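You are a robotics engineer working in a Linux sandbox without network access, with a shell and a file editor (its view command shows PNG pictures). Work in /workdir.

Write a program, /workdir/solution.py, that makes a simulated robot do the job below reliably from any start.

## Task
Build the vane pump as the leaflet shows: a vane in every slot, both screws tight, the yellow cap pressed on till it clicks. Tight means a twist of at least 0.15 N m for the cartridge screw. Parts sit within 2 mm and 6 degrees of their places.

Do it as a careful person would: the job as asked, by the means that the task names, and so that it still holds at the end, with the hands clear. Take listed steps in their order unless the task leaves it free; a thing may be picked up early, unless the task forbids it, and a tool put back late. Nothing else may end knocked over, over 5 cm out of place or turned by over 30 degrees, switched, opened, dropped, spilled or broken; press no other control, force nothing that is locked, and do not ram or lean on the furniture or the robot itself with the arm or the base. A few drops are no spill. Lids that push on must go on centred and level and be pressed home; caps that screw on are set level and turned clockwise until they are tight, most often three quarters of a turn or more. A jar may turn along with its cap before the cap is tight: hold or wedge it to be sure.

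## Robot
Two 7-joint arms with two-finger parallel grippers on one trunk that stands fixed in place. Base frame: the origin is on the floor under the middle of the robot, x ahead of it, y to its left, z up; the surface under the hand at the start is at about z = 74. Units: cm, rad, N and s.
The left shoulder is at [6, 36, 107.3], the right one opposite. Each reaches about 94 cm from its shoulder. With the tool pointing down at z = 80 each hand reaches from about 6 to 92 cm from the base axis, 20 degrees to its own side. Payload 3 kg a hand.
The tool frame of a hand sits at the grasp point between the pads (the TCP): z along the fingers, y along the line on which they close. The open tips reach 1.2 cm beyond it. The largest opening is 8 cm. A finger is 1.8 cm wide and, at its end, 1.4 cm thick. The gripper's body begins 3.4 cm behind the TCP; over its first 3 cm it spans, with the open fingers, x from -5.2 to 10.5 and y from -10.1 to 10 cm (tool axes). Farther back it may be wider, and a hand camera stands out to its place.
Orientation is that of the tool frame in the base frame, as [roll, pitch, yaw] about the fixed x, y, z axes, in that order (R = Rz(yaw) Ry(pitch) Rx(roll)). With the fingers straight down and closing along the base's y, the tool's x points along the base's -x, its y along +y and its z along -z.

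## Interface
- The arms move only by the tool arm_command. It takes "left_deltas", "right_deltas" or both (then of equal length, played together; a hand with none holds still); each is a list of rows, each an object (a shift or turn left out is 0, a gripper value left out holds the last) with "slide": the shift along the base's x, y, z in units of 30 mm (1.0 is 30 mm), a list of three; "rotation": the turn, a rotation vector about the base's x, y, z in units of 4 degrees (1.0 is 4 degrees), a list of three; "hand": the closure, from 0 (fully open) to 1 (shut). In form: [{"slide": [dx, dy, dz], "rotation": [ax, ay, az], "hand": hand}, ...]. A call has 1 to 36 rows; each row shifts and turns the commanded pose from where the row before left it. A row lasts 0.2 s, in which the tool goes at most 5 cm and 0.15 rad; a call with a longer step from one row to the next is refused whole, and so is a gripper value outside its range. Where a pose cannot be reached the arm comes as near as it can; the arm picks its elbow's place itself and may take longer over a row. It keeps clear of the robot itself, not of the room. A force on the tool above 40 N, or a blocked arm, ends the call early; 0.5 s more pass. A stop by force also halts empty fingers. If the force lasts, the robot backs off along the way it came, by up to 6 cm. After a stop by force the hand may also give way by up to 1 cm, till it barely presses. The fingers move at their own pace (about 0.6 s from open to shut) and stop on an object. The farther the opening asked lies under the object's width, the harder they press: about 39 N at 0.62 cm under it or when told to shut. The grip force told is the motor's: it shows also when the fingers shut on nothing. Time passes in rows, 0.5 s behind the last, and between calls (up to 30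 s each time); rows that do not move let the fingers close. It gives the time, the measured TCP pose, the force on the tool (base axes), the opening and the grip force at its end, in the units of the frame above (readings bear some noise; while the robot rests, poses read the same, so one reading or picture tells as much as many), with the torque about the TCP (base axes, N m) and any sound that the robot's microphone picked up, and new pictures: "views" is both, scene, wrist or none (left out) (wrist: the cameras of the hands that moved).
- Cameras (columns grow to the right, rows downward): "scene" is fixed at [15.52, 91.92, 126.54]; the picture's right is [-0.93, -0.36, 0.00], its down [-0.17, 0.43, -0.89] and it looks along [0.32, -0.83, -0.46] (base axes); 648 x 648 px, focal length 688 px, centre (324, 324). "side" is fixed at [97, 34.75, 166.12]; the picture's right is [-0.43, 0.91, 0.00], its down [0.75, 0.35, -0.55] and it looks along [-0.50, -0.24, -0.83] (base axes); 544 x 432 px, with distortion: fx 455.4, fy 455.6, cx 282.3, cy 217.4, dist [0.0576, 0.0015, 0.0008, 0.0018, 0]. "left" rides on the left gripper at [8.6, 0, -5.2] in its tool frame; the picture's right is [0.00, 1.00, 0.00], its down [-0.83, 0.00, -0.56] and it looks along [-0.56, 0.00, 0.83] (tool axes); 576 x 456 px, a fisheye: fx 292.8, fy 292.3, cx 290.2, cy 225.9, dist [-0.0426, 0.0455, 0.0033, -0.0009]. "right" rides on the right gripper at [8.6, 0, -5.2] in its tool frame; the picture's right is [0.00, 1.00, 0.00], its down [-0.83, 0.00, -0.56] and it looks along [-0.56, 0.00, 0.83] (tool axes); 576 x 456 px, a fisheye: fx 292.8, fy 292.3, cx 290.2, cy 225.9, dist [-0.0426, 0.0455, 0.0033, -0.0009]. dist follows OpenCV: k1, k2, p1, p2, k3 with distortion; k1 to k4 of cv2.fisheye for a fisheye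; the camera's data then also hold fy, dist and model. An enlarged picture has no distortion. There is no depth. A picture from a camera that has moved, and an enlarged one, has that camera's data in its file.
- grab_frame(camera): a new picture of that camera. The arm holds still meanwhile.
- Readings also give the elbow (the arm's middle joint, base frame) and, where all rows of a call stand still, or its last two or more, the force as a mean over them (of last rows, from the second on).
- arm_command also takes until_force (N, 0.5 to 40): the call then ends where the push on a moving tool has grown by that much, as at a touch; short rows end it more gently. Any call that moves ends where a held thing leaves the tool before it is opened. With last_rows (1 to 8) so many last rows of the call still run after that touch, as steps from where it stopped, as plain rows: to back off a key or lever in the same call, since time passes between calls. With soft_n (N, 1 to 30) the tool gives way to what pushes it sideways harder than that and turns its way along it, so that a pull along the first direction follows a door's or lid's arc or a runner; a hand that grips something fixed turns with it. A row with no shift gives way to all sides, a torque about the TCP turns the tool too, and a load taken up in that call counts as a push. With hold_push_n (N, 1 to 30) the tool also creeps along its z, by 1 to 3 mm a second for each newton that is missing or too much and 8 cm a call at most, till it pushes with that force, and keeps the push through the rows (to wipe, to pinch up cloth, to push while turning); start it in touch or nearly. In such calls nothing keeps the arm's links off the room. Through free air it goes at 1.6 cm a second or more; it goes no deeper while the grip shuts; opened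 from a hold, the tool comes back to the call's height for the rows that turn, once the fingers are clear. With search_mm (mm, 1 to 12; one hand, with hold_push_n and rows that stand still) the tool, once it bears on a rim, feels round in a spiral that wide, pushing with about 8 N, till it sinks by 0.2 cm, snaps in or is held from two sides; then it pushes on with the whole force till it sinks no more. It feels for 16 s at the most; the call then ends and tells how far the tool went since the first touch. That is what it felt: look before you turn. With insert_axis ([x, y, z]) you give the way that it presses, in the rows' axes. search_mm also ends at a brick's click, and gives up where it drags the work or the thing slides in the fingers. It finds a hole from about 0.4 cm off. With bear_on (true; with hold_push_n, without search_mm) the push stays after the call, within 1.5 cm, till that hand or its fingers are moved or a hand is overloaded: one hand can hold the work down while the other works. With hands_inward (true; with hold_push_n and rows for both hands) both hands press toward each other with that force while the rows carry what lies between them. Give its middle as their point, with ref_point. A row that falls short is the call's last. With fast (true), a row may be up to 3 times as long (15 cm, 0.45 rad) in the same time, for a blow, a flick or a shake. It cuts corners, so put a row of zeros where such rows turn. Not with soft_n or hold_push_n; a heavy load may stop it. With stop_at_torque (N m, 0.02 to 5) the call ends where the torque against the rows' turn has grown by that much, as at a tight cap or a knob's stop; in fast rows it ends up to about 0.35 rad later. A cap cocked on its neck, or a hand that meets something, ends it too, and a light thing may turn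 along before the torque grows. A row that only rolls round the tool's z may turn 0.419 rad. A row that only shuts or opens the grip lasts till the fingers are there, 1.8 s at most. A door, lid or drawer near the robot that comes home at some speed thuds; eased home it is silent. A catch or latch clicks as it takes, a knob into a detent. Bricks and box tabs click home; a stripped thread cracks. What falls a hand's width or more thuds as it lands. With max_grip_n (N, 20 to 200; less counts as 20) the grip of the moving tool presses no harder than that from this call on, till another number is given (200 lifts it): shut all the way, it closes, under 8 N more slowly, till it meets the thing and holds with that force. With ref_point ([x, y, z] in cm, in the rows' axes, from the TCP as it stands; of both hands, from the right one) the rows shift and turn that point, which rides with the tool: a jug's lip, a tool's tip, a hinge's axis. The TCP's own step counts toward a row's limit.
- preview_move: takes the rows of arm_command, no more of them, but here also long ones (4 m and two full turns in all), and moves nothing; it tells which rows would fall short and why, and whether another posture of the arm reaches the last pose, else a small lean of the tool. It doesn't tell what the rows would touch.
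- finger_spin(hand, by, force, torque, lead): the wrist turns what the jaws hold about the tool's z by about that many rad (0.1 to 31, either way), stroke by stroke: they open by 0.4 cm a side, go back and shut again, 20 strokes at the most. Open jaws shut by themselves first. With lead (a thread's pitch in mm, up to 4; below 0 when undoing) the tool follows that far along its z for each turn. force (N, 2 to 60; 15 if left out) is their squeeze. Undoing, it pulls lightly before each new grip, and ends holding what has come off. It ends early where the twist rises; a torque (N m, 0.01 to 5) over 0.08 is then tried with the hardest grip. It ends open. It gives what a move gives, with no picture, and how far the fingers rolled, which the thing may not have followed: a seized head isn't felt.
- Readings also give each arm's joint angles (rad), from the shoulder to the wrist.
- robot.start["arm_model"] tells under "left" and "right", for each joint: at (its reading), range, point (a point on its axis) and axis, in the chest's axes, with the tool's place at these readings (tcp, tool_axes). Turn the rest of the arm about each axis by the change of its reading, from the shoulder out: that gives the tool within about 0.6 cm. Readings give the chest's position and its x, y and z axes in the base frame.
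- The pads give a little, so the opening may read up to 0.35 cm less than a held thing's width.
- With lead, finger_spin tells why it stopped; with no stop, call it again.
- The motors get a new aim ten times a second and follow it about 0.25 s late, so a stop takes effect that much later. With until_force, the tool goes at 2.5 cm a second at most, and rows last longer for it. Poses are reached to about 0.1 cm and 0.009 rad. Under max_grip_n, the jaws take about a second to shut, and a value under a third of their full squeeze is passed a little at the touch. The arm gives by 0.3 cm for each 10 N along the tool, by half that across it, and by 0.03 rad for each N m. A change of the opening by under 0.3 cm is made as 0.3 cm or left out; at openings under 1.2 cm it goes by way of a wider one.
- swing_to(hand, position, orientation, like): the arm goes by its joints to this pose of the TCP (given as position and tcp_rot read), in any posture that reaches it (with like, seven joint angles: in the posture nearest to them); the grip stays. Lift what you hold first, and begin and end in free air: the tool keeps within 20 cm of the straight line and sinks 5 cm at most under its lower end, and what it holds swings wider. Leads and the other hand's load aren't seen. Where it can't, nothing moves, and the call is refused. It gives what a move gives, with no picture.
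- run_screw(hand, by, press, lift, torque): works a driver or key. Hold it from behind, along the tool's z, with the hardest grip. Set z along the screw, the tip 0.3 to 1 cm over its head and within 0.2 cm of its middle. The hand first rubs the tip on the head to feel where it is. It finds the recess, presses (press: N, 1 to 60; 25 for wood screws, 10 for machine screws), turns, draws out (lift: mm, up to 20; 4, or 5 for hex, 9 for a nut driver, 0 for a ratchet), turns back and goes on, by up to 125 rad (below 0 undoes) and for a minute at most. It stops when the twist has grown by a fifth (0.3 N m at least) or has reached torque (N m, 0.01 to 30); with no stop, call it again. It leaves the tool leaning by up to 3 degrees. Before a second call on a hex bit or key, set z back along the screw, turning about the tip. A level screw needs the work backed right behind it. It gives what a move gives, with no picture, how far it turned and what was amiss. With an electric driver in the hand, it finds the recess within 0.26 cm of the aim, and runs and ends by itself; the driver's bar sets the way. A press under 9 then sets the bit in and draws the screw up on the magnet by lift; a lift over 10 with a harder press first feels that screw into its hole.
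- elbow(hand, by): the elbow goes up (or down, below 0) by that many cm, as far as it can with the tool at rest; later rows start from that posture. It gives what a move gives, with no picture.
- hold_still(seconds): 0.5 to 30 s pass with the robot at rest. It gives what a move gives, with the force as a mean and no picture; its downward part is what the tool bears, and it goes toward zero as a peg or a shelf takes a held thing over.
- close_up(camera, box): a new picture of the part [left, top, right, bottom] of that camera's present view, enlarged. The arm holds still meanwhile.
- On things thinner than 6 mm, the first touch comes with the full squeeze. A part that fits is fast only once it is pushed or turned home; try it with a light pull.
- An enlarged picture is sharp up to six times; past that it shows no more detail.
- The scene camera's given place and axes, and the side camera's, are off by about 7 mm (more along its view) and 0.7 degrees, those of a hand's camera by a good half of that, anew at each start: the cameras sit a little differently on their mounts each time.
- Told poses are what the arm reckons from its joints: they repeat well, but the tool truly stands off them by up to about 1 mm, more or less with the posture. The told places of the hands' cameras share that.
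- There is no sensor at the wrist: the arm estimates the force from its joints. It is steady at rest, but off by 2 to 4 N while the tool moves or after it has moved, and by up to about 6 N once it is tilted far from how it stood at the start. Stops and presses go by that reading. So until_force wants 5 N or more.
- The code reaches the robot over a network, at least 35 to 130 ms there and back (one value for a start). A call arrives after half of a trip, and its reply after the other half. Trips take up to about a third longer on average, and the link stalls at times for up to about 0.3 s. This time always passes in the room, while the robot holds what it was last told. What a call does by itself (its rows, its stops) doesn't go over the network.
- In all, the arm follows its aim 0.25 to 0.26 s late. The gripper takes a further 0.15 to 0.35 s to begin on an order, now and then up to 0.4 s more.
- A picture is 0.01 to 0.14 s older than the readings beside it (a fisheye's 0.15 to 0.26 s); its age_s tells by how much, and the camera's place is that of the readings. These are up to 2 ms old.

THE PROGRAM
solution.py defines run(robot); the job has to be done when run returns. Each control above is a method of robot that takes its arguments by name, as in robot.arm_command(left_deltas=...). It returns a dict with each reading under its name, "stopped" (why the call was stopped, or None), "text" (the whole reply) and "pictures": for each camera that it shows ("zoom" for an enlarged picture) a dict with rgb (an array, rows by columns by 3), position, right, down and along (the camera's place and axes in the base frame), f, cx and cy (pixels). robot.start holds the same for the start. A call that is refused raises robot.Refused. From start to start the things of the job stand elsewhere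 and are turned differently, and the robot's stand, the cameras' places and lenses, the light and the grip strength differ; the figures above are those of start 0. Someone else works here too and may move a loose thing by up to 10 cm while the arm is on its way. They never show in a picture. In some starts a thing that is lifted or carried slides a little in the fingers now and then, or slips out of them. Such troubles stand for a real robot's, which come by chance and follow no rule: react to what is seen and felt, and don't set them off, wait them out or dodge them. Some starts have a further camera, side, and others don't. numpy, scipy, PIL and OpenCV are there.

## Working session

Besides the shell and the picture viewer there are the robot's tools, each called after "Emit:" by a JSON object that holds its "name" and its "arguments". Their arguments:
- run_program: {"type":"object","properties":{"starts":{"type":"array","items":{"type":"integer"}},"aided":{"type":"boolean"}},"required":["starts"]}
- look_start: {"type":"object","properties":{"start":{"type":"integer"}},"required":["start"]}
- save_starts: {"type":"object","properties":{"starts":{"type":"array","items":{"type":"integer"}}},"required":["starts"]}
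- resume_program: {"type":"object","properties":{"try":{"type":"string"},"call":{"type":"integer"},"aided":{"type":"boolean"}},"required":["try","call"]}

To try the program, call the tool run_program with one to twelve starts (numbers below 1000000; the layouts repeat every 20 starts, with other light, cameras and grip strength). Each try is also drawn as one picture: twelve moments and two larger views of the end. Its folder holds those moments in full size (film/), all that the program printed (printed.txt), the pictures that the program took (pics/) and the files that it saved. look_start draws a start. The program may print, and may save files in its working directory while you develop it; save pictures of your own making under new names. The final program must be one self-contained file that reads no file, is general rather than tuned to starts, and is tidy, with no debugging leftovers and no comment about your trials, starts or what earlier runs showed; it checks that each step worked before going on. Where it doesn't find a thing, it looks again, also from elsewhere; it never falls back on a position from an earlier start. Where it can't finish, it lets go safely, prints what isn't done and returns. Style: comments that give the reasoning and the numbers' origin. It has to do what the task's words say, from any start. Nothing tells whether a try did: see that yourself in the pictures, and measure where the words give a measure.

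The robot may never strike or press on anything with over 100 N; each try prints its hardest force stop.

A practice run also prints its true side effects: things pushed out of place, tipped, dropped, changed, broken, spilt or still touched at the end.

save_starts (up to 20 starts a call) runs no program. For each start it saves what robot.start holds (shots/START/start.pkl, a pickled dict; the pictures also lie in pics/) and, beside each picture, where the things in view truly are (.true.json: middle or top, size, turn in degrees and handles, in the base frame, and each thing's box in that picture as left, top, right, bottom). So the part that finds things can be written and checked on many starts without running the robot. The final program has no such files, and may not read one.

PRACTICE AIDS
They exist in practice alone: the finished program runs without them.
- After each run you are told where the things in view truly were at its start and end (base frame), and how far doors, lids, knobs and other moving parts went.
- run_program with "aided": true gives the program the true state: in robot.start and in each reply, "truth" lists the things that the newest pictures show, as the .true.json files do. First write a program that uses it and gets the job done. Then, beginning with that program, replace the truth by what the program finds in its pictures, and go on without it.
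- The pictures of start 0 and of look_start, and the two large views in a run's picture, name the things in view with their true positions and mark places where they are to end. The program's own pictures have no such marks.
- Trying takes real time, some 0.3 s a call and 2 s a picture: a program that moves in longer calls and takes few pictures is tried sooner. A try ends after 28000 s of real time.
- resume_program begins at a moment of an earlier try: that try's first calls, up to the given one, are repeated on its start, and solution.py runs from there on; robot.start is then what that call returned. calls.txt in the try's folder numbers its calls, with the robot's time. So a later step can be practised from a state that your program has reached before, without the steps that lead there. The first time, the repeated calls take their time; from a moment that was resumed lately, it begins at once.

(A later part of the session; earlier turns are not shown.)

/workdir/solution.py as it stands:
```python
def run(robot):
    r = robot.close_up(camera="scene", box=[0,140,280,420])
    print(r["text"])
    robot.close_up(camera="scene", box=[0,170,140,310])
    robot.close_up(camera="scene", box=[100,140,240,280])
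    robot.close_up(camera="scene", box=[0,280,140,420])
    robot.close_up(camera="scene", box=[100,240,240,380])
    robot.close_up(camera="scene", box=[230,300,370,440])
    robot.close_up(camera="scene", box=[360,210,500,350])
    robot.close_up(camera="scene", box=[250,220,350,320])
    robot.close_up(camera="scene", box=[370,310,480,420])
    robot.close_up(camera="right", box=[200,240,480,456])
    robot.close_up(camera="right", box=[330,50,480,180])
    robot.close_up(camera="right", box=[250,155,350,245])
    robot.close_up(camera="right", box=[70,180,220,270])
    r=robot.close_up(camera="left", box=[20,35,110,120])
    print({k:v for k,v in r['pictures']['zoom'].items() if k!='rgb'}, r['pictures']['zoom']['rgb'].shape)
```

Emit:
{"name": "run_program", "arguments": {"starts": [0]}}

```text
start 0: the program ran to its end; ended at 2 s after 14 calls; force stops 0; side effects: none; picture: runs/002_start0/film.png
truly, at the start (base frame, cm): vane pump body middle [47.1, 15.4, 77.9], turned 96.0 degrees; locating pin middle [37.0, -8.4, 76.5], turned -90.0 degrees; locating pin middle [37.0, -12.8, 76.5], turned -90.0 degrees; cam ring middle [64.2, -28.0, 75.1], turned -172.0 degrees; slotted rotor middle [35.2, 7.3, 75.1], turned -154.0 degrees; vane middle [38.0, 27.6, 75.6], turned -90.0 degrees; vane middle [38.0, 31.8, 75.6], turned -90.0 degrees; vane middle [38.0, 36.0, 75.6], turned -90.0 degrees; vane middle [38.0, 40.2, 75.6], turned -90.0 degrees; vane middle [38.0, 44.4, 75.6], turned -90.0 degrees; vane middle [47.0, 27.6, 75.6], turned -90.0 degrees; vane middle [47.0, 31.8, 75.6], turned -90.0 degrees; vane middle [47.0, 36.0, 75.6], turned -90.0 degrees; vane middle [47.0, 40.2, 75.6], turned -90.0 degrees; vane middle [47.0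, 44.4, 75.6], turned -90.0 degrees; pressure plate middle [59.9, 2.6, 75.1], turned -74.0 degrees
truly, at the end (base frame, cm): vane pump body middle [47.1, 15.4, 77.9], turned 96.0 degrees; locating pin middle [37.0, -8.4, 76.5], turned -90.0 degrees; locating pin middle [37.0, -12.8, 76.5], turned -90.0 degrees; cam ring middle [64.2, -28.0, 75.1], turned -172.0 degrees; slotted rotor middle [35.2, 7.3, 75.1], turned -154.0 degrees; vane middle [38.0, 27.6, 75.6], turned -90.0 degrees; vane middle [38.0, 31.8, 75.6], turned -90.0 degrees; vane middle [38.0, 36.0, 75.6], turned -90.0 degrees; vane middle [38.0, 40.2, 75.6], turned -90.0 degrees; vane middle [38.0, 44.4, 75.6], turned -90.0 degrees; vane middle [47.0, 27.6, 75.6], turned -90.0 degrees; vane middle [47.0, 31.8, 75.6], turned -90.0 degrees; vane middle [47.0, 36.0, 75.6], turned -90.0 degrees; vane middle [47.0, 40.2, 75.6], turned -90.0 degrees; vane middle [47.0, 44.4, 75.6], turned -90.0 degrees; pressure plate middle [59.9, 2.6, 75.1], turned -74.0 degrees
2.31 times; it has an f, cx and cy of its own
{'position': array([ 35.52,  35.49, 105.67]), 'right': array([ 6.e-04,  1.e+00, -1.e-04]), 'down': array([ 8.268e-01, -5.000e-04,  5.624e-01]), 'along': array([ 5.624e-01, -3.000e-04, -8.268e-01]), 'f': 655.8, 'cx': 1072.4, 'cy': 813.6, 'age_s': 0.241} (576, 576, 3)
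```

```bash
cd /workdir; ls runs/002_start0 runs/002_start0/pics; cat runs/002_start0/printed.txt; cat runs/002_start0/calls.txt; python3 -c "
from PIL import Image
import glob
fs=sorted(glob.glob('runs/002_start0/pics/*zoom*.png'))
print([(f,Image.open(f).size) for f in fs])
"
```

```text
runs/002_start0:
calls.txt
film
film.png
pics
printed.txt
solution.py

runs/002_start0/pics:
000_left.json
000_left.png
000_right.json
000_right.png
000_scene.json
000_scene.png
000_side.json
000_side.png
001_zoom.json
001_zoom.png
002_zoom.json
002_zoom.png
003_zoom.json
003_zoom.png
004_zoom.json
004_zoom.png
005_zoom.json
005_zoom.png
006_zoom.json
006_zoom.png
007_zoom.json
007_zoom.png
008_zoom.json
008_zoom.png
009_zoom.json
009_zoom.png
010_zoom.json
010_zoom.png
011_zoom.json
011_zoom.png
012_zoom.json
012_zoom.png
013_zoom.json
013_zoom.png
014_zoom.json
014_zoom.png
2.31 times; it has an f, cx and cy of its own
{'position': array([ 35.52,  35.49, 105.67]), 'right': array([ 6.e-04,  1.e+00, -1.e-04]), 'down': array([ 8.268e-01, -5.000e-04,  5.624e-01]), 'along': array([ 5.624e-01, -3.000e-04, -8.268e-01]), 'f': 655.8, 'cx': 1072.4, 'cy': 813.6, 'age_s': 0.241} (576, 576, 3)
1 0.1 s close_up
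2 0.2 s close_up
3 0.4 s close_up
4 0.5 s close_up
5 0.7 s close_up
6 0.8 s close_up
7 1.0 s close_up
8 1.1 s close_up
9 1.3 s close_up
10 1.4 s close_up
11 1.5 s close_up
12 1.7 s close_up
13 1.8 s close_up
14 1.9 s close_up
[('runs/002_start0/pics/001_zoom.png', (648, 648)), ('runs/002_start0/pics/002_zoom.png', (648, 648)), ('runs/002_start0/pics/003_zoom.png', (648, 648)), ('runs/002_start0/pics/004_zoom.png', (648, 648)), ('runs/002_start0/pics/005_zoom.png', (648, 648)), ('runs/002_start0/pics/006_zoom.png', (648, 648)), ('runs/002_start0/pics/007_zoom.png', (648, 648)), ('runs/002_start0/pics/008_zoom.png', (648, 648)), ('runs/002_start0/pics/009_zoom.png', (648, 648)), ('runs/002_start0/pics/010_zoom.png', (576, 576)), ('runs/002_start0/pics/011_zoom.png', (576, 576)), ('runs/002_start0/pics/012_zoom.png', (576, 576)), ('runs/002_start0/pics/013_zoom.png', (576, 576)), ('runs/002_start0/pics/014_zoom.png', (576, 576))]
```

```bash
cd /workdir; cat > mont.py <<'E'
import sys
from PIL import Image, ImageDraw
def mont(out,fs,cols=2,size=None,label=True):
    ims=[Image.open(f).convert('RGB') for f in fs]
    if size: ims=[i.resize((size,int(size*i.height/i.width)),Image.LANCZOS) for i in ims]
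    w=max(i.width for i in ims);h=max(i.height for i in ims)
    rows=(len(ims)+cols-1)//cols
    M=Image.new('RGB',(w*cols,h*rows))
    for k,i in enumerate(ims):
        if label: ImageDraw.Draw(i).text((3,3),fs[k][-28:],fill=(255,255,0))
        M.paste(i,((k%cols)*w,(k//cols)*h))
    M.save(out)
if __name__=='__main__':
    mont(sys.argv[1],sys.argv[4:],int(sys.argv[2]),int(sys.argv[3]) or None)
E
P=runs/002_start0/pics; python3 mont.py m1.png 2 0 $P/00[2-5]_zoom.png;python3 mont.py m2.png 2 0 $P/00[6-9]_zoom.png; python3 mont.py m3.png 2 0 $P/01[1-4]_zoom.png
```

```text
(no output)
```

View /workdir/m1.png

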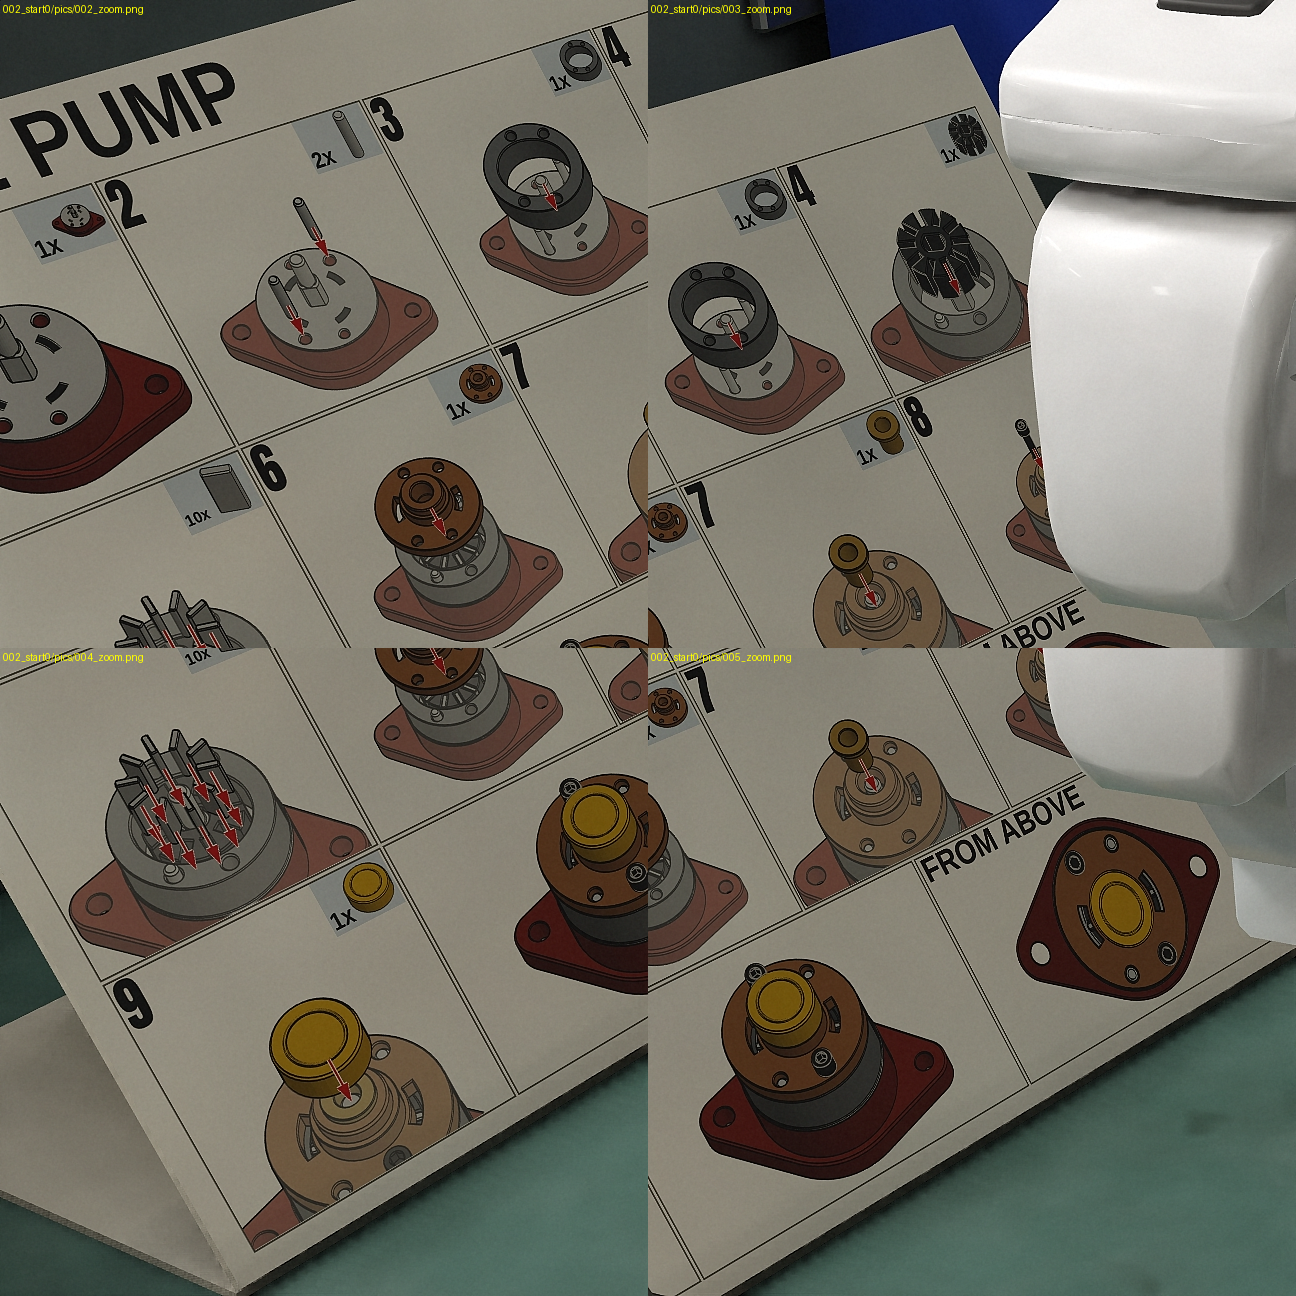

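View /workdir/m2.png

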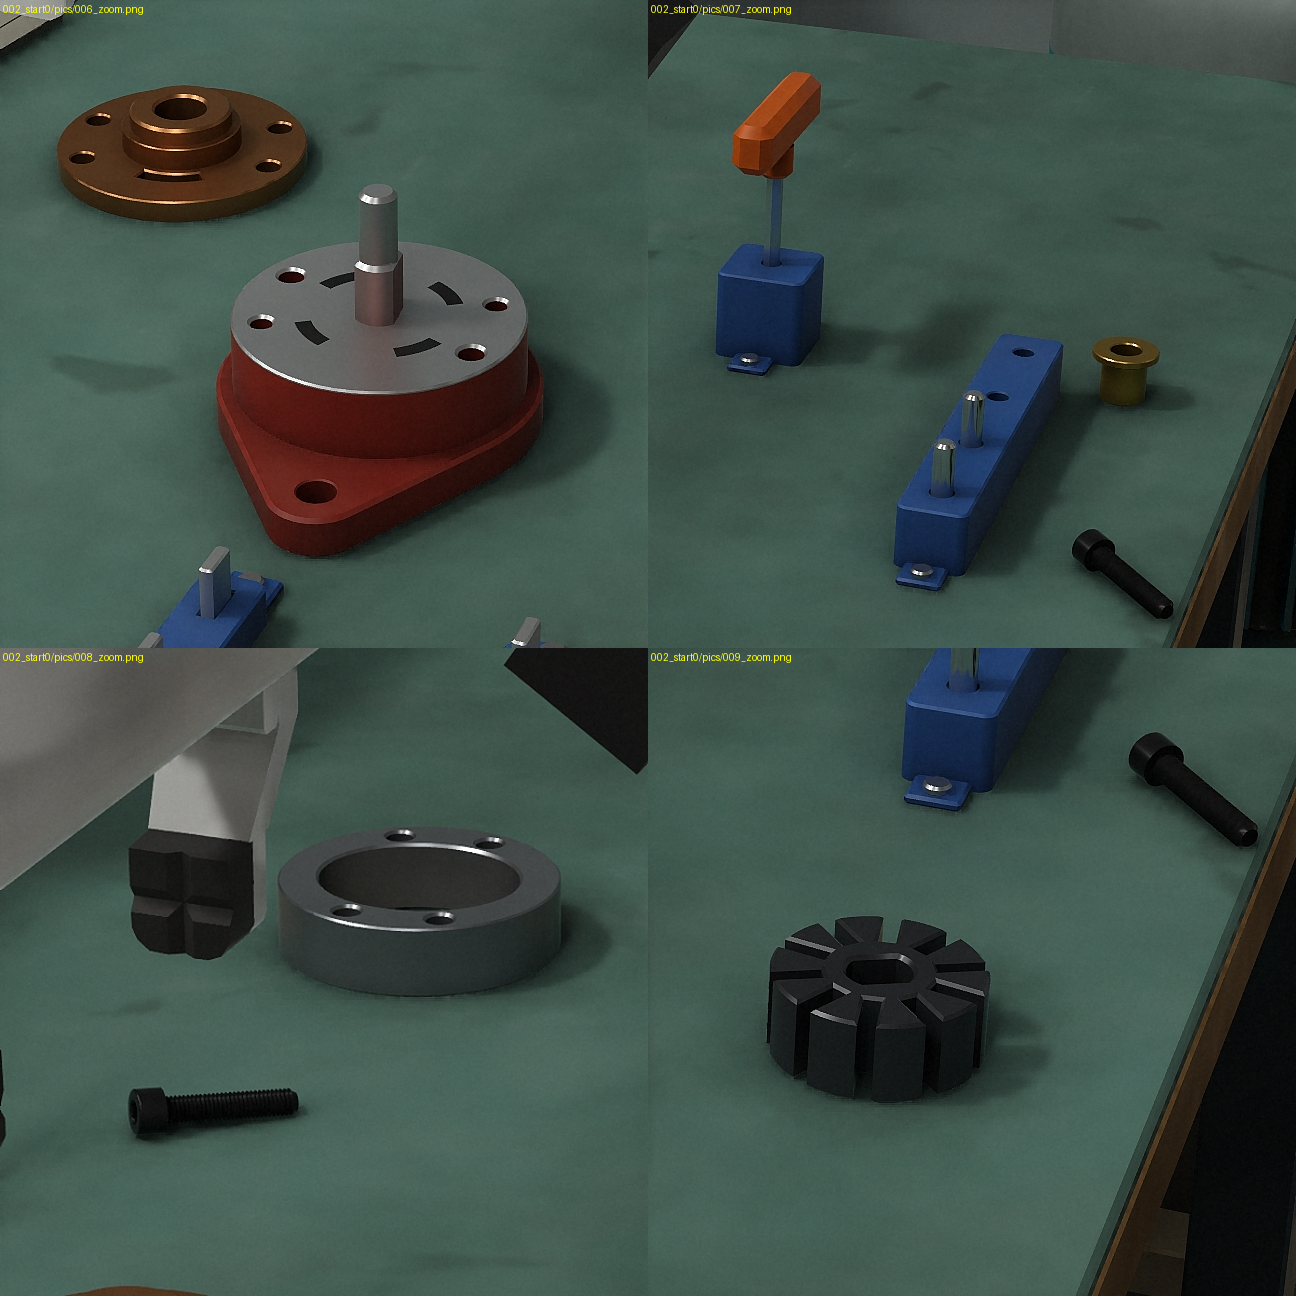

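View /workdir/m3.png

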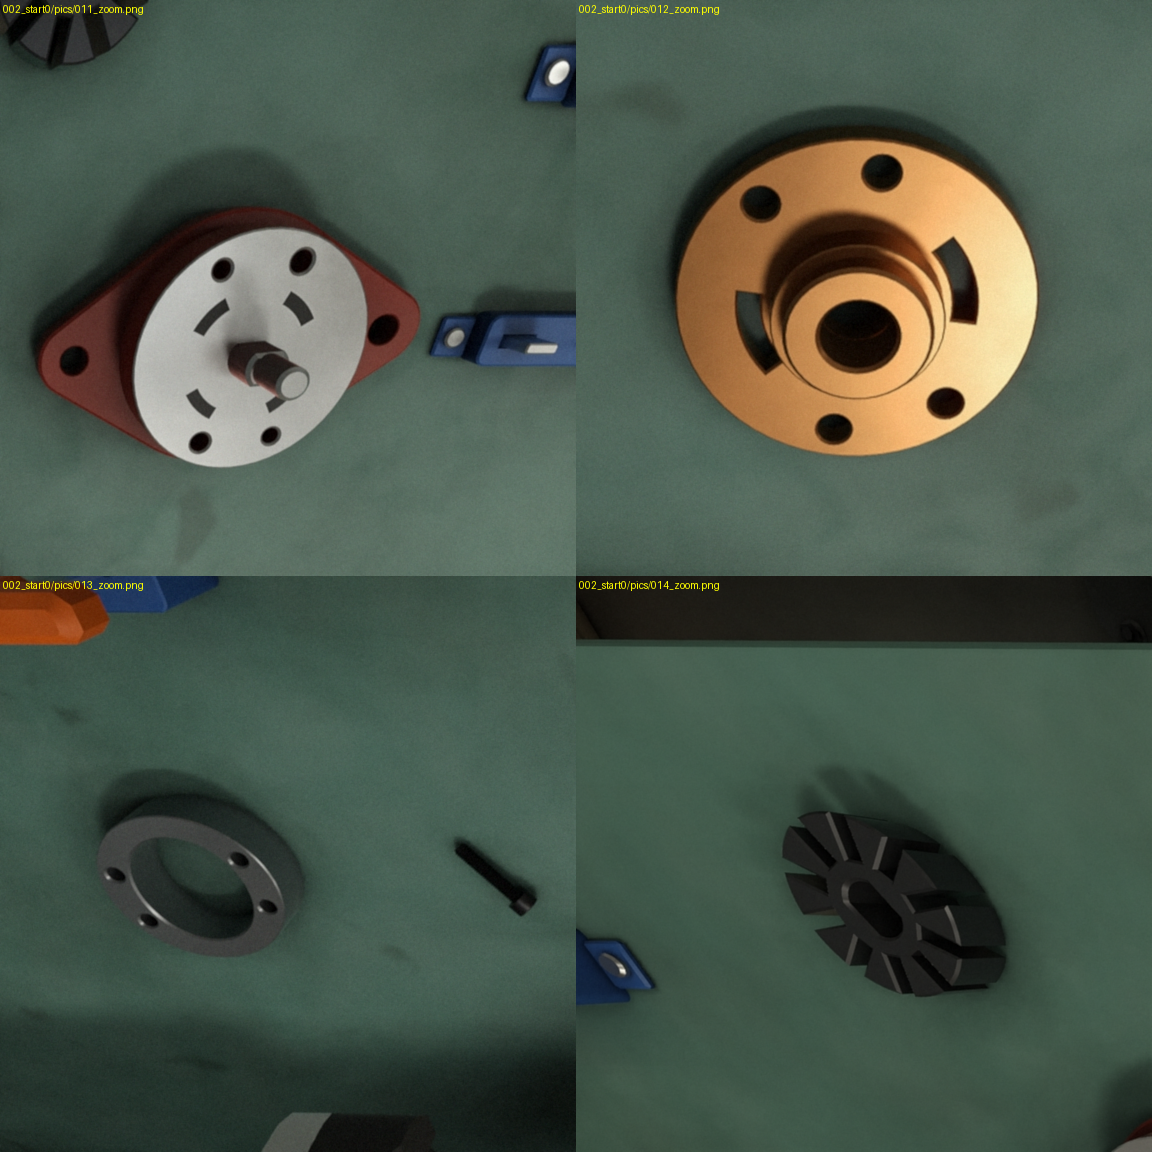

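```bash
cd /workdir; python3 mont.py m1.png 4 480 $(for s in 0 1 2 3 4 5 6 7 8 9 10 11; do echo shots/$s/pics/000_side.png; done); python3 mont.py m2.png 4 480 $(for s in 12 13 14 15 16 17 18 19; do echo shots/$s/pics/000_side.png; done);  python3 mont.py m3.png 5 400 $(for s in $(seq 0 19); do echo shots/$s/pics/000_scene.png; done)
```

```text
(no output)
```

View /workdir/m1.png

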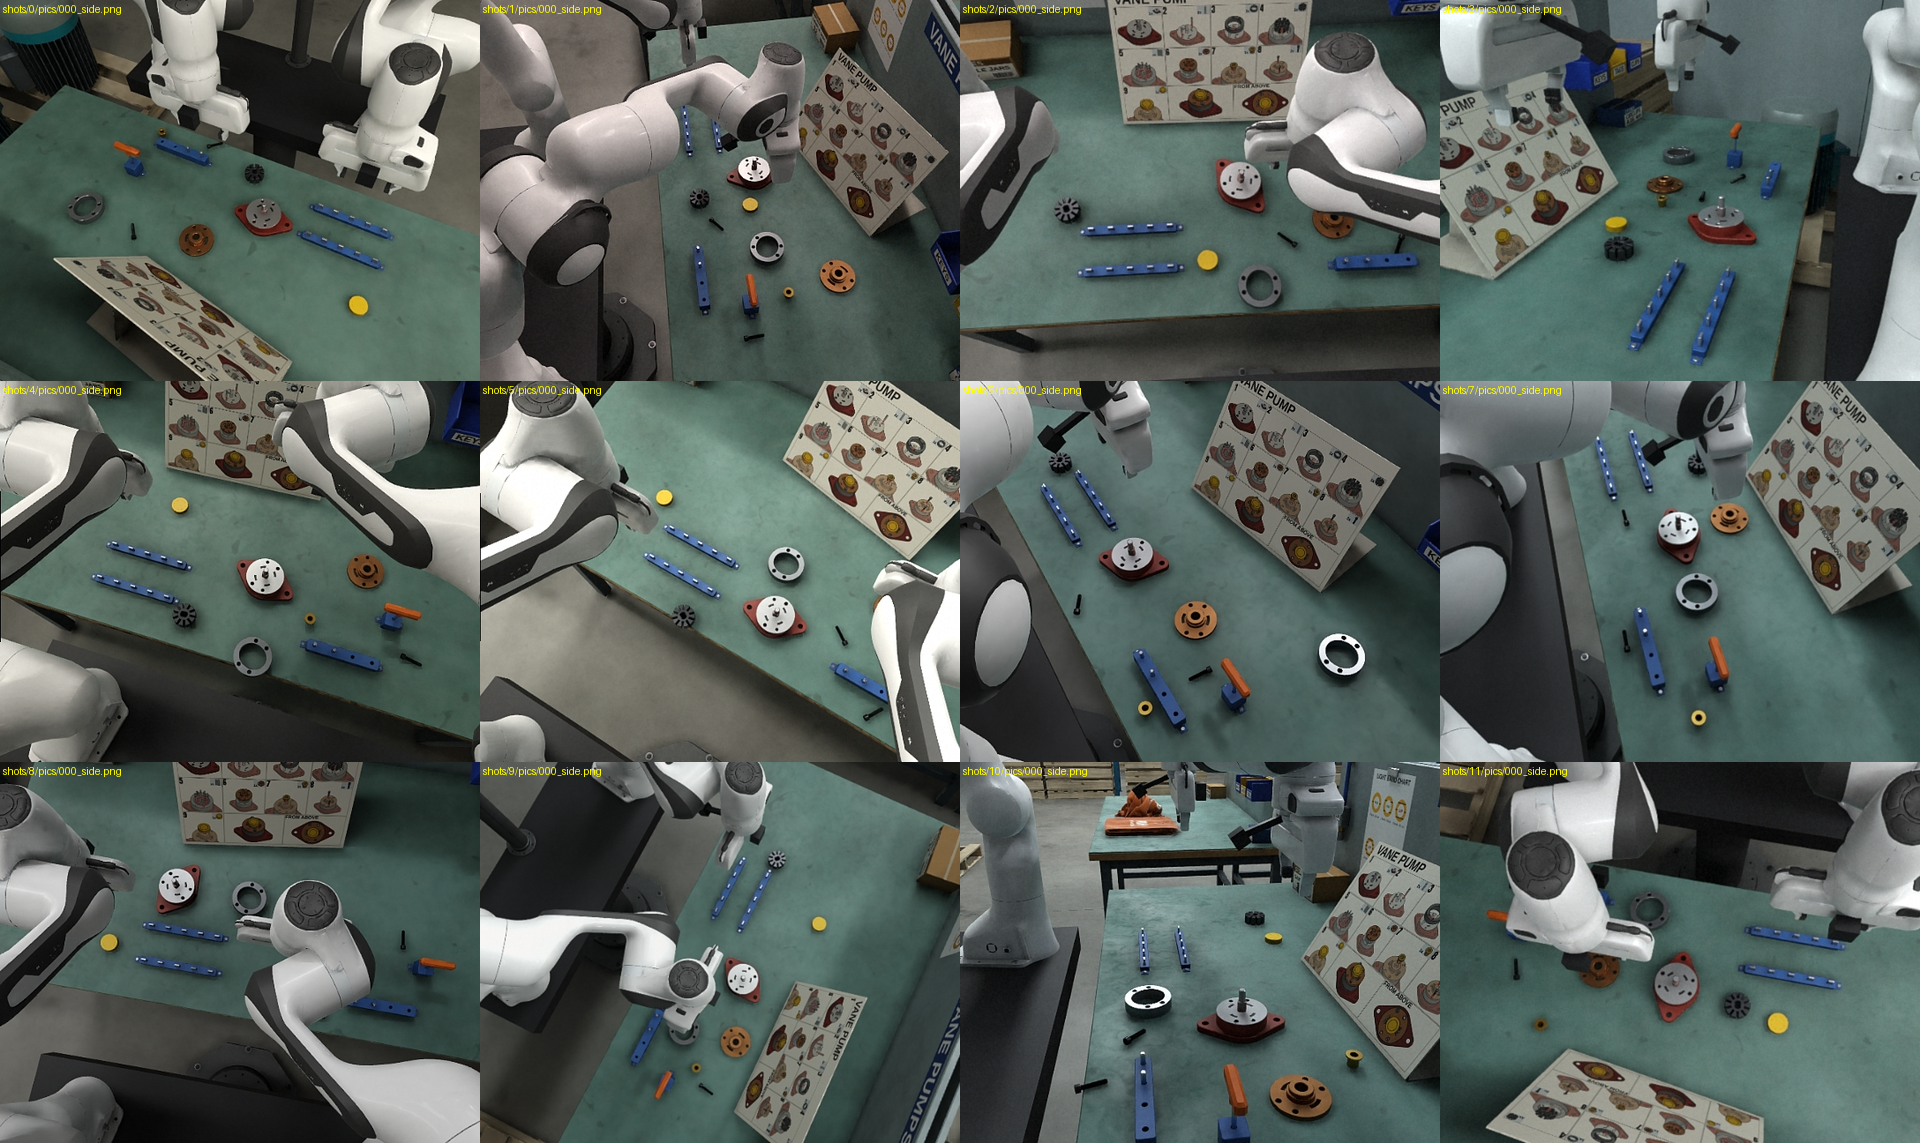

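View /workdir/m3.png

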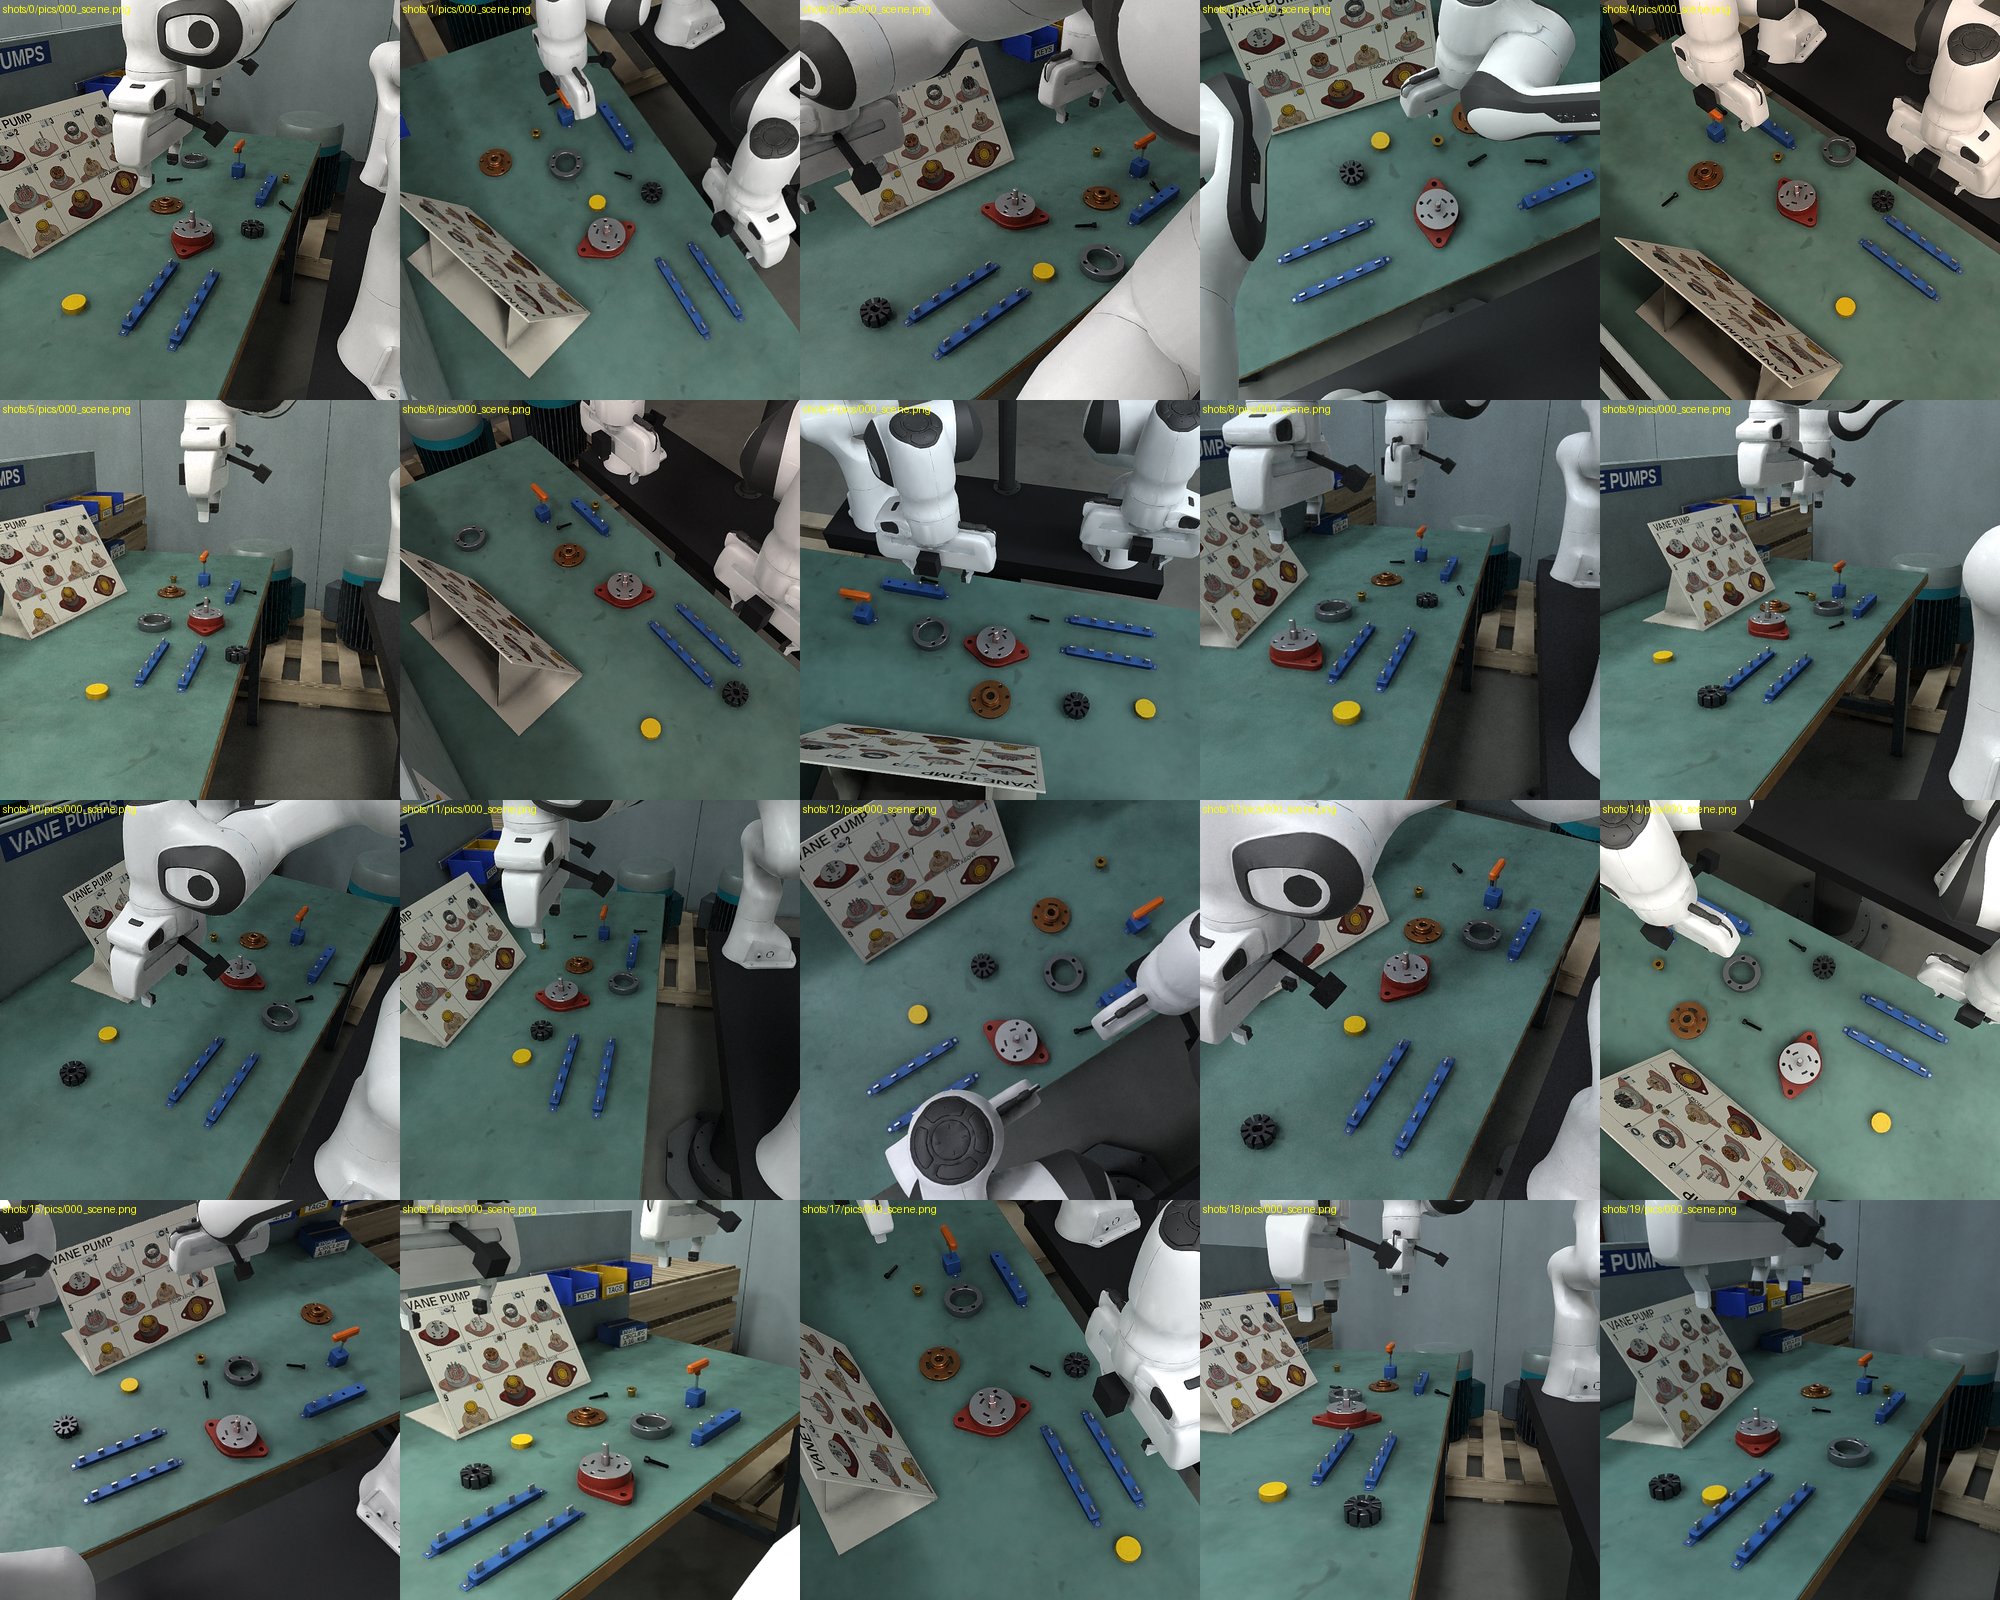

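```bash
cd /workdir; mkdir -p dev; cat > dev/base.py <<'E'
import numpy as np, cv2, pickle, time
from scipy.spatial.transform import Rotation as Rot
def rpy(a): return Rot.from_euler('xyz',a).as_matrix()
def rv(v): return Rot.from_rotvec(v).as_matrix()
def lg(R): return Rot.from_matrix(R).as_rotvec()
DOWN=np.diag([-1.,1,-1])
def down(yaw,tilt=0): return rv([0,0,yaw])@rv([0,tilt,0])@DOWN
CAMP=np.array([8.6,0,-5.2])
class B:
    def __init__(s,robot):
        s.r=robot; s.last=robot.start; s.log=[]
    def pose(s,h): return np.array(s.last[h+'_position'],float),rpy(s.last[h+'_tcp_rot'])
    def upd(s,r):
        if 'left_position' in r: s.last=r
        return r
    def move(s,h,p,R=None,hand=None,step=4.0,rest=0,**kw):
        p0,R0=s.pose(h)
        if R is None: R=R0
        d=np.array(p)-p0; w=lg(R@R0.T)
        n=max(1,int(np.ceil(max(np.linalg.norm(d)/step,np.linalg.norm(w)/0.14))))
        rows=[dict(slide=list(d/n/3),rotation=list(np.degrees(w)/n/4)) for i in range(n)]+[dict() for i in range(rest)]
        if hand is not None: rows[0]['hand']=hand
        for i in range(0,len(rows),36):
            r=s.upd(s.r.arm_command(**{h+'_deltas':rows[i:i+36]},**kw))
            if r['stopped']: print('STOP',r['stopped']); break
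        p1,R1=s.pose(h)
        print('move',h,np.round(p,2),'err',np.round(p1-p,3),np.round(lg(R1@R.T),4),'F',s.last[h+'_ft_force'],'o',s.last[h+'_opening'],'t',s.last['time_s'])
        return r
    def px(s,h,X):
        p,R=s.pose(h); q=R.T@(np.array(X)-p)-CAMP
        c=np.array([[0,1,0],[-.8268,0,-.5624],[-.5624,0,.8268]])@q
        r=np.hypot(c[0],c[1]); t=np.arctan2(r,c[2]); td=t*(1-.0426*t**2+.0455*t**4+.0033*t**6-.0009*t**8)
        return 290.2+292.8*td*c[0]/max(r,1e-9),225.9+292.3*td*c[1]/max(r,1e-9),np.linalg.norm(c)
    def zoom(s,h,X,rad,tag=''):
        u,v,d=s.px(h,X); a=max(48,293*rad/d)
        u=np.clip(u,a,576-a); v=np.clip(v,a,456-a)
        r=s.r.close_up(camera=h,box=[int(u-a),int(v-a),int(u-a)+int(2*a),int(v-a)+int(2*a)])
        s.log.append(dict(tag=tag,h=h,pose=s.pose(h),pic=r['pictures']['zoom'],joints=s.last[h+'_joint angles'],open=s.last[h+'_opening']))
        return r
    def full(s,h,tag=''):
        r=s.r.grab_frame(camera=h)
        s.log.append(dict(tag=tag,h=h,pose=s.pose(h) if h in('left','right') else None,pic=r['pictures'][h]))
        return r
    def aim(s,h,X,yaw,dist,tilt=0,off=0):
        R=down(yaw,tilt); a=np.radians(34.2)-off
        p=np.array(X)-R@(CAMP+dist*np.array([-np.sin(a),0,np.cos(a)]))
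        return s.move(h,p,R,rest=1)
    def save(s): pickle.dump(s.log,open('log.pkl','wb'))
E
cat > dev/e1.py <<'E'
def run(robot):
    b=B(robot)
    b.move('left',[40,50,105])
    X=[47.1,15.4,78]
    for yaw in (0,0.8,1.6,-0.8):
        r=b.aim('right',X,yaw,17); b.zoom('right',X,6,'body')
    print(r['text'])
    b.aim('right',X,0,17,tilt=0.5); b.zoom('right',X,6,'body')
    b.aim('right',X,0.8,17,tilt=0.5); b.zoom('right',X,8.5,'body')
    b.aim('right',X,0,20,tilt=-0.3); b.zoom('right',X,8.5,'body')
    for nm,X,rad in (('plate',[59.9,2.6,75],5.5),('ring',[64.2,-28,76],5.5),('rotor',[35.2,7.3,76],3.5)):
        for yaw,tilt in ((0,0.5),(0,0),(1.0,0)):
            b.aim('right',X,yaw,18,tilt=tilt); b.zoom('right',X,rad,nm)
        b.move('right',b.pose('right')[0]+[0,0,10],down(0))
    b.full('right')
    b.aim('right',[75,5,88],0,32,tilt=-0.5); b.full('right'); b.zoom('right',[75,5,86],20,'leaf')
    b.save()
E
cat dev/base.py dev/e1.py > solution.py
```

```text
(no output)
```

Emit:
{"name": "run_program", "arguments": {"starts": [0]}}

```text
start 0: the program ran to its end; ended at 51 s after 40 calls; force stops 0; side effects: none; picture: runs/003_start0/film.png
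truly, at the start (base frame, cm): vane pump body middle [47.1, 15.4, 77.9], turned 96.0 degrees; locating pin middle [37.0, -8.4, 76.5], turned -90.0 degrees; locating pin middle [37.0, -12.8, 76.5], turned -90.0 degrees; cam ring middle [64.2, -28.0, 75.1], turned -172.0 degrees; slotted rotor middle [35.2, 7.3, 75.1], turned -154.0 degrees; vane middle [38.0, 27.6, 75.6], turned -90.0 degrees; vane middle [38.0, 31.8, 75.6], turned -90.0 degrees; vane middle [38.0, 36.0, 75.6], turned -90.0 degrees; vane middle [38.0, 40.2, 75.6], turned -90.0 degrees; vane middle [38.0, 44.4, 75.6], turned -90.0 degrees; vane middle [47.0, 27.6, 75.6], turned -90.0 degrees; vane middle [47.0, 31.8, 75.6], turned -90.0 degrees; vane middle [47.0, 36.0, 75.6], turned -90.0 degrees; vane middle [47.0, 40.2, 75.6], turned -90.0 degrees; vane middle [47.0, 44.4, 75.6], turned -90.0 degrees; pressure plate middle [59.9, 2.6, 75.1], turned -74.0 degrees
truly, at the end (base frame, cm): vane pump body middle [47.1, 15.4, 77.9], turned 96.0 degrees; locating pin middle [37.0, -8.4, 76.5], turned -90.0 degrees; locating pin middle [37.0, -12.8, 76.5], turned -90.0 degrees; cam ring middle [64.2, -28.0, 75.1], turned -172.0 degrees; slotted rotor middle [35.2, 7.3, 75.1], turned -154.0 degrees; vane middle [38.0, 27.6, 75.6], turned -90.0 degrees; vane middle [38.0, 31.8, 75.6], turned -90.0 degrees; vane middle [38.0, 36.0, 75.6], turned -90.0 degrees; vane middle [38.0, 40.2, 75.6], turned -90.0 degrees; vane middle [38.0, 44.4, 75.6], turned -90.0 degrees; vane middle [47.0, 27.6, 75.6], turned -90.0 degrees; vane middle [47.0, 31.8, 75.6], turned -90.0 degrees; vane middle [47.0, 36.0, 75.6], turned -90.0 degrees; vane middle [47.0, 40.2, 75.6], turned -90.0 degrees; vane middle [47.0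, 44.4, 75.6], turned -90.0 degrees; pressure plate middle [59.9, 2.6, 75.1], turned -74.0 degrees
0.23, 0.61, -0.05]
left_opening: 8.0
left_gripper_force: 0.1
left_joint angles: [-0.22, -0.545, -0.164, 2.655, -0.099, 1.026, -0.309]
left_elbow: [-3.52, 35.29, 138.59]
right_position: [46.45, 16.06, 86.84]
right_tcp_rot: [-3.138, -0.002, 2.339]
right_ft_force: [0.7, -1.0, 0.6]
right_ft_torque: [0.19, 0.0, -0.13]
right_opening: 8.0
right_gripper_force: 0.0
right_joint angles: [0.916, 0.585, -0.009, 1.777, 0.01, 0.782, 1.705]
right_elbow: [20.9, -16.69, 129.11]
right joints allow a turn about the tool's z of: [0.873, -5.934]
chest position: [-0.01, -0.01, 107.3]
chest axes: [[1.0, 0.0, 0.0], [0.0, 1.0, 0.0], [0.0, 0.0, 1.0]]
move right [50.51 15.4  86.23] err [-0.039 -0.03  -0.054] [ 0.0014 -0.002   0.0028] F [-1.0, -3.1, -2.0] o 8.0 t 14.8
move right [49.48 17.85 86.23] err [-0.035  0.004  0.026] [-0.0004  0.0011 -0.0027] F [-1.3, -3.6, -0.2] o 8.0 t 16.9
move right [41.22 15.4  88.05] err [-0.045  0.06   0.006] [ 0.0034 -0.     -0.0005] F [0.7, -2.9, -0.8] o 8.0 t 19.6
move right [63.21  2.6  84.23] err [ 0.037 -0.08  -0.049] [ 0.0032 -0.001   0.0069] F [-2.5, -2.4, 0.2] o 8.0 t 22.0
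move right [58.38  2.6  84.69] err [ 0.048  0.02  -0.017] [-0.0036  0.003  -0.0086] F [-1.5, -5.1, -1.1] o 8.0 t 23.8
move right [59.08  1.32 84.69] err [-0.05  -0.003  0.023] [ 0.0015 -0.0014  0.0016] F [-1.2, -3.5, 0.3] o 8.0 t 26.4
move right [59.03  1.32 94.71] err [0.05 0.02 0.  ] [ 0.0016 -0.003  -0.0036] F [0.0, -2.4, 0.4] o 8.0 t 28.7
move right [ 67.51 -28.    85.23] err [-0.113 -0.06  -0.099] [ 0.0058 -0.002   0.0034] F [-1.1, -2.8, 0.5] o 8.0 t 31.3
move right [ 62.68 -28.    85.69] err [0.048 0.    0.073] [-0.0036 -0.      0.0036] F [1.2, -2.2, 0.4] o 8.0 t 33.0
move right [ 63.38 -29.28  85.69] err [ 0.01  -0.003 -0.047] [-0.0022  0.0021 -0.0014] F [0.1, -4.4, -0.1] o 8.0 t 35.6
move right [ 63.39 -29.28  95.64] err [-0.06  0.04 -0.04] [-0.0006  0.     -0.0056] F [1.0, -3.7, 1.2] o 8.0 t 38.0
move right [38.51  7.3  85.23] err [-0.003 -0.04   0.091] [-0.0005  0.001   0.0049] F [0.4, -0.5, 1.6] o 8.0 t 41.2
move right [33.68  7.3  85.69] err [-0.002 -0.02   0.043] [ 0.0066 -0.002  -0.0036] F [1.4, -1.9, 0.5] o 8.0 t 43.0
move right [34.38  6.02 85.69] err [ 0.04  -0.093 -0.097] [ 0.0008 -0.0024  0.0036] F [-0.5, -0.7, -0.2] o 8.0 t 45.6
move right [34.42  5.93 95.59] err [0.01 0.   0.04] [-0.0016  0.004  -0.0036] F [-1.8, -2.8, -1.2] o 8.0 t 48.0
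move right [ 56.57   5.   102.16] err [ 0.003  0.02  -0.053] [-0.0049  0.003  -0.0011] F [2.2, -2.2, 1.1] o 8.0 t 50.2
```

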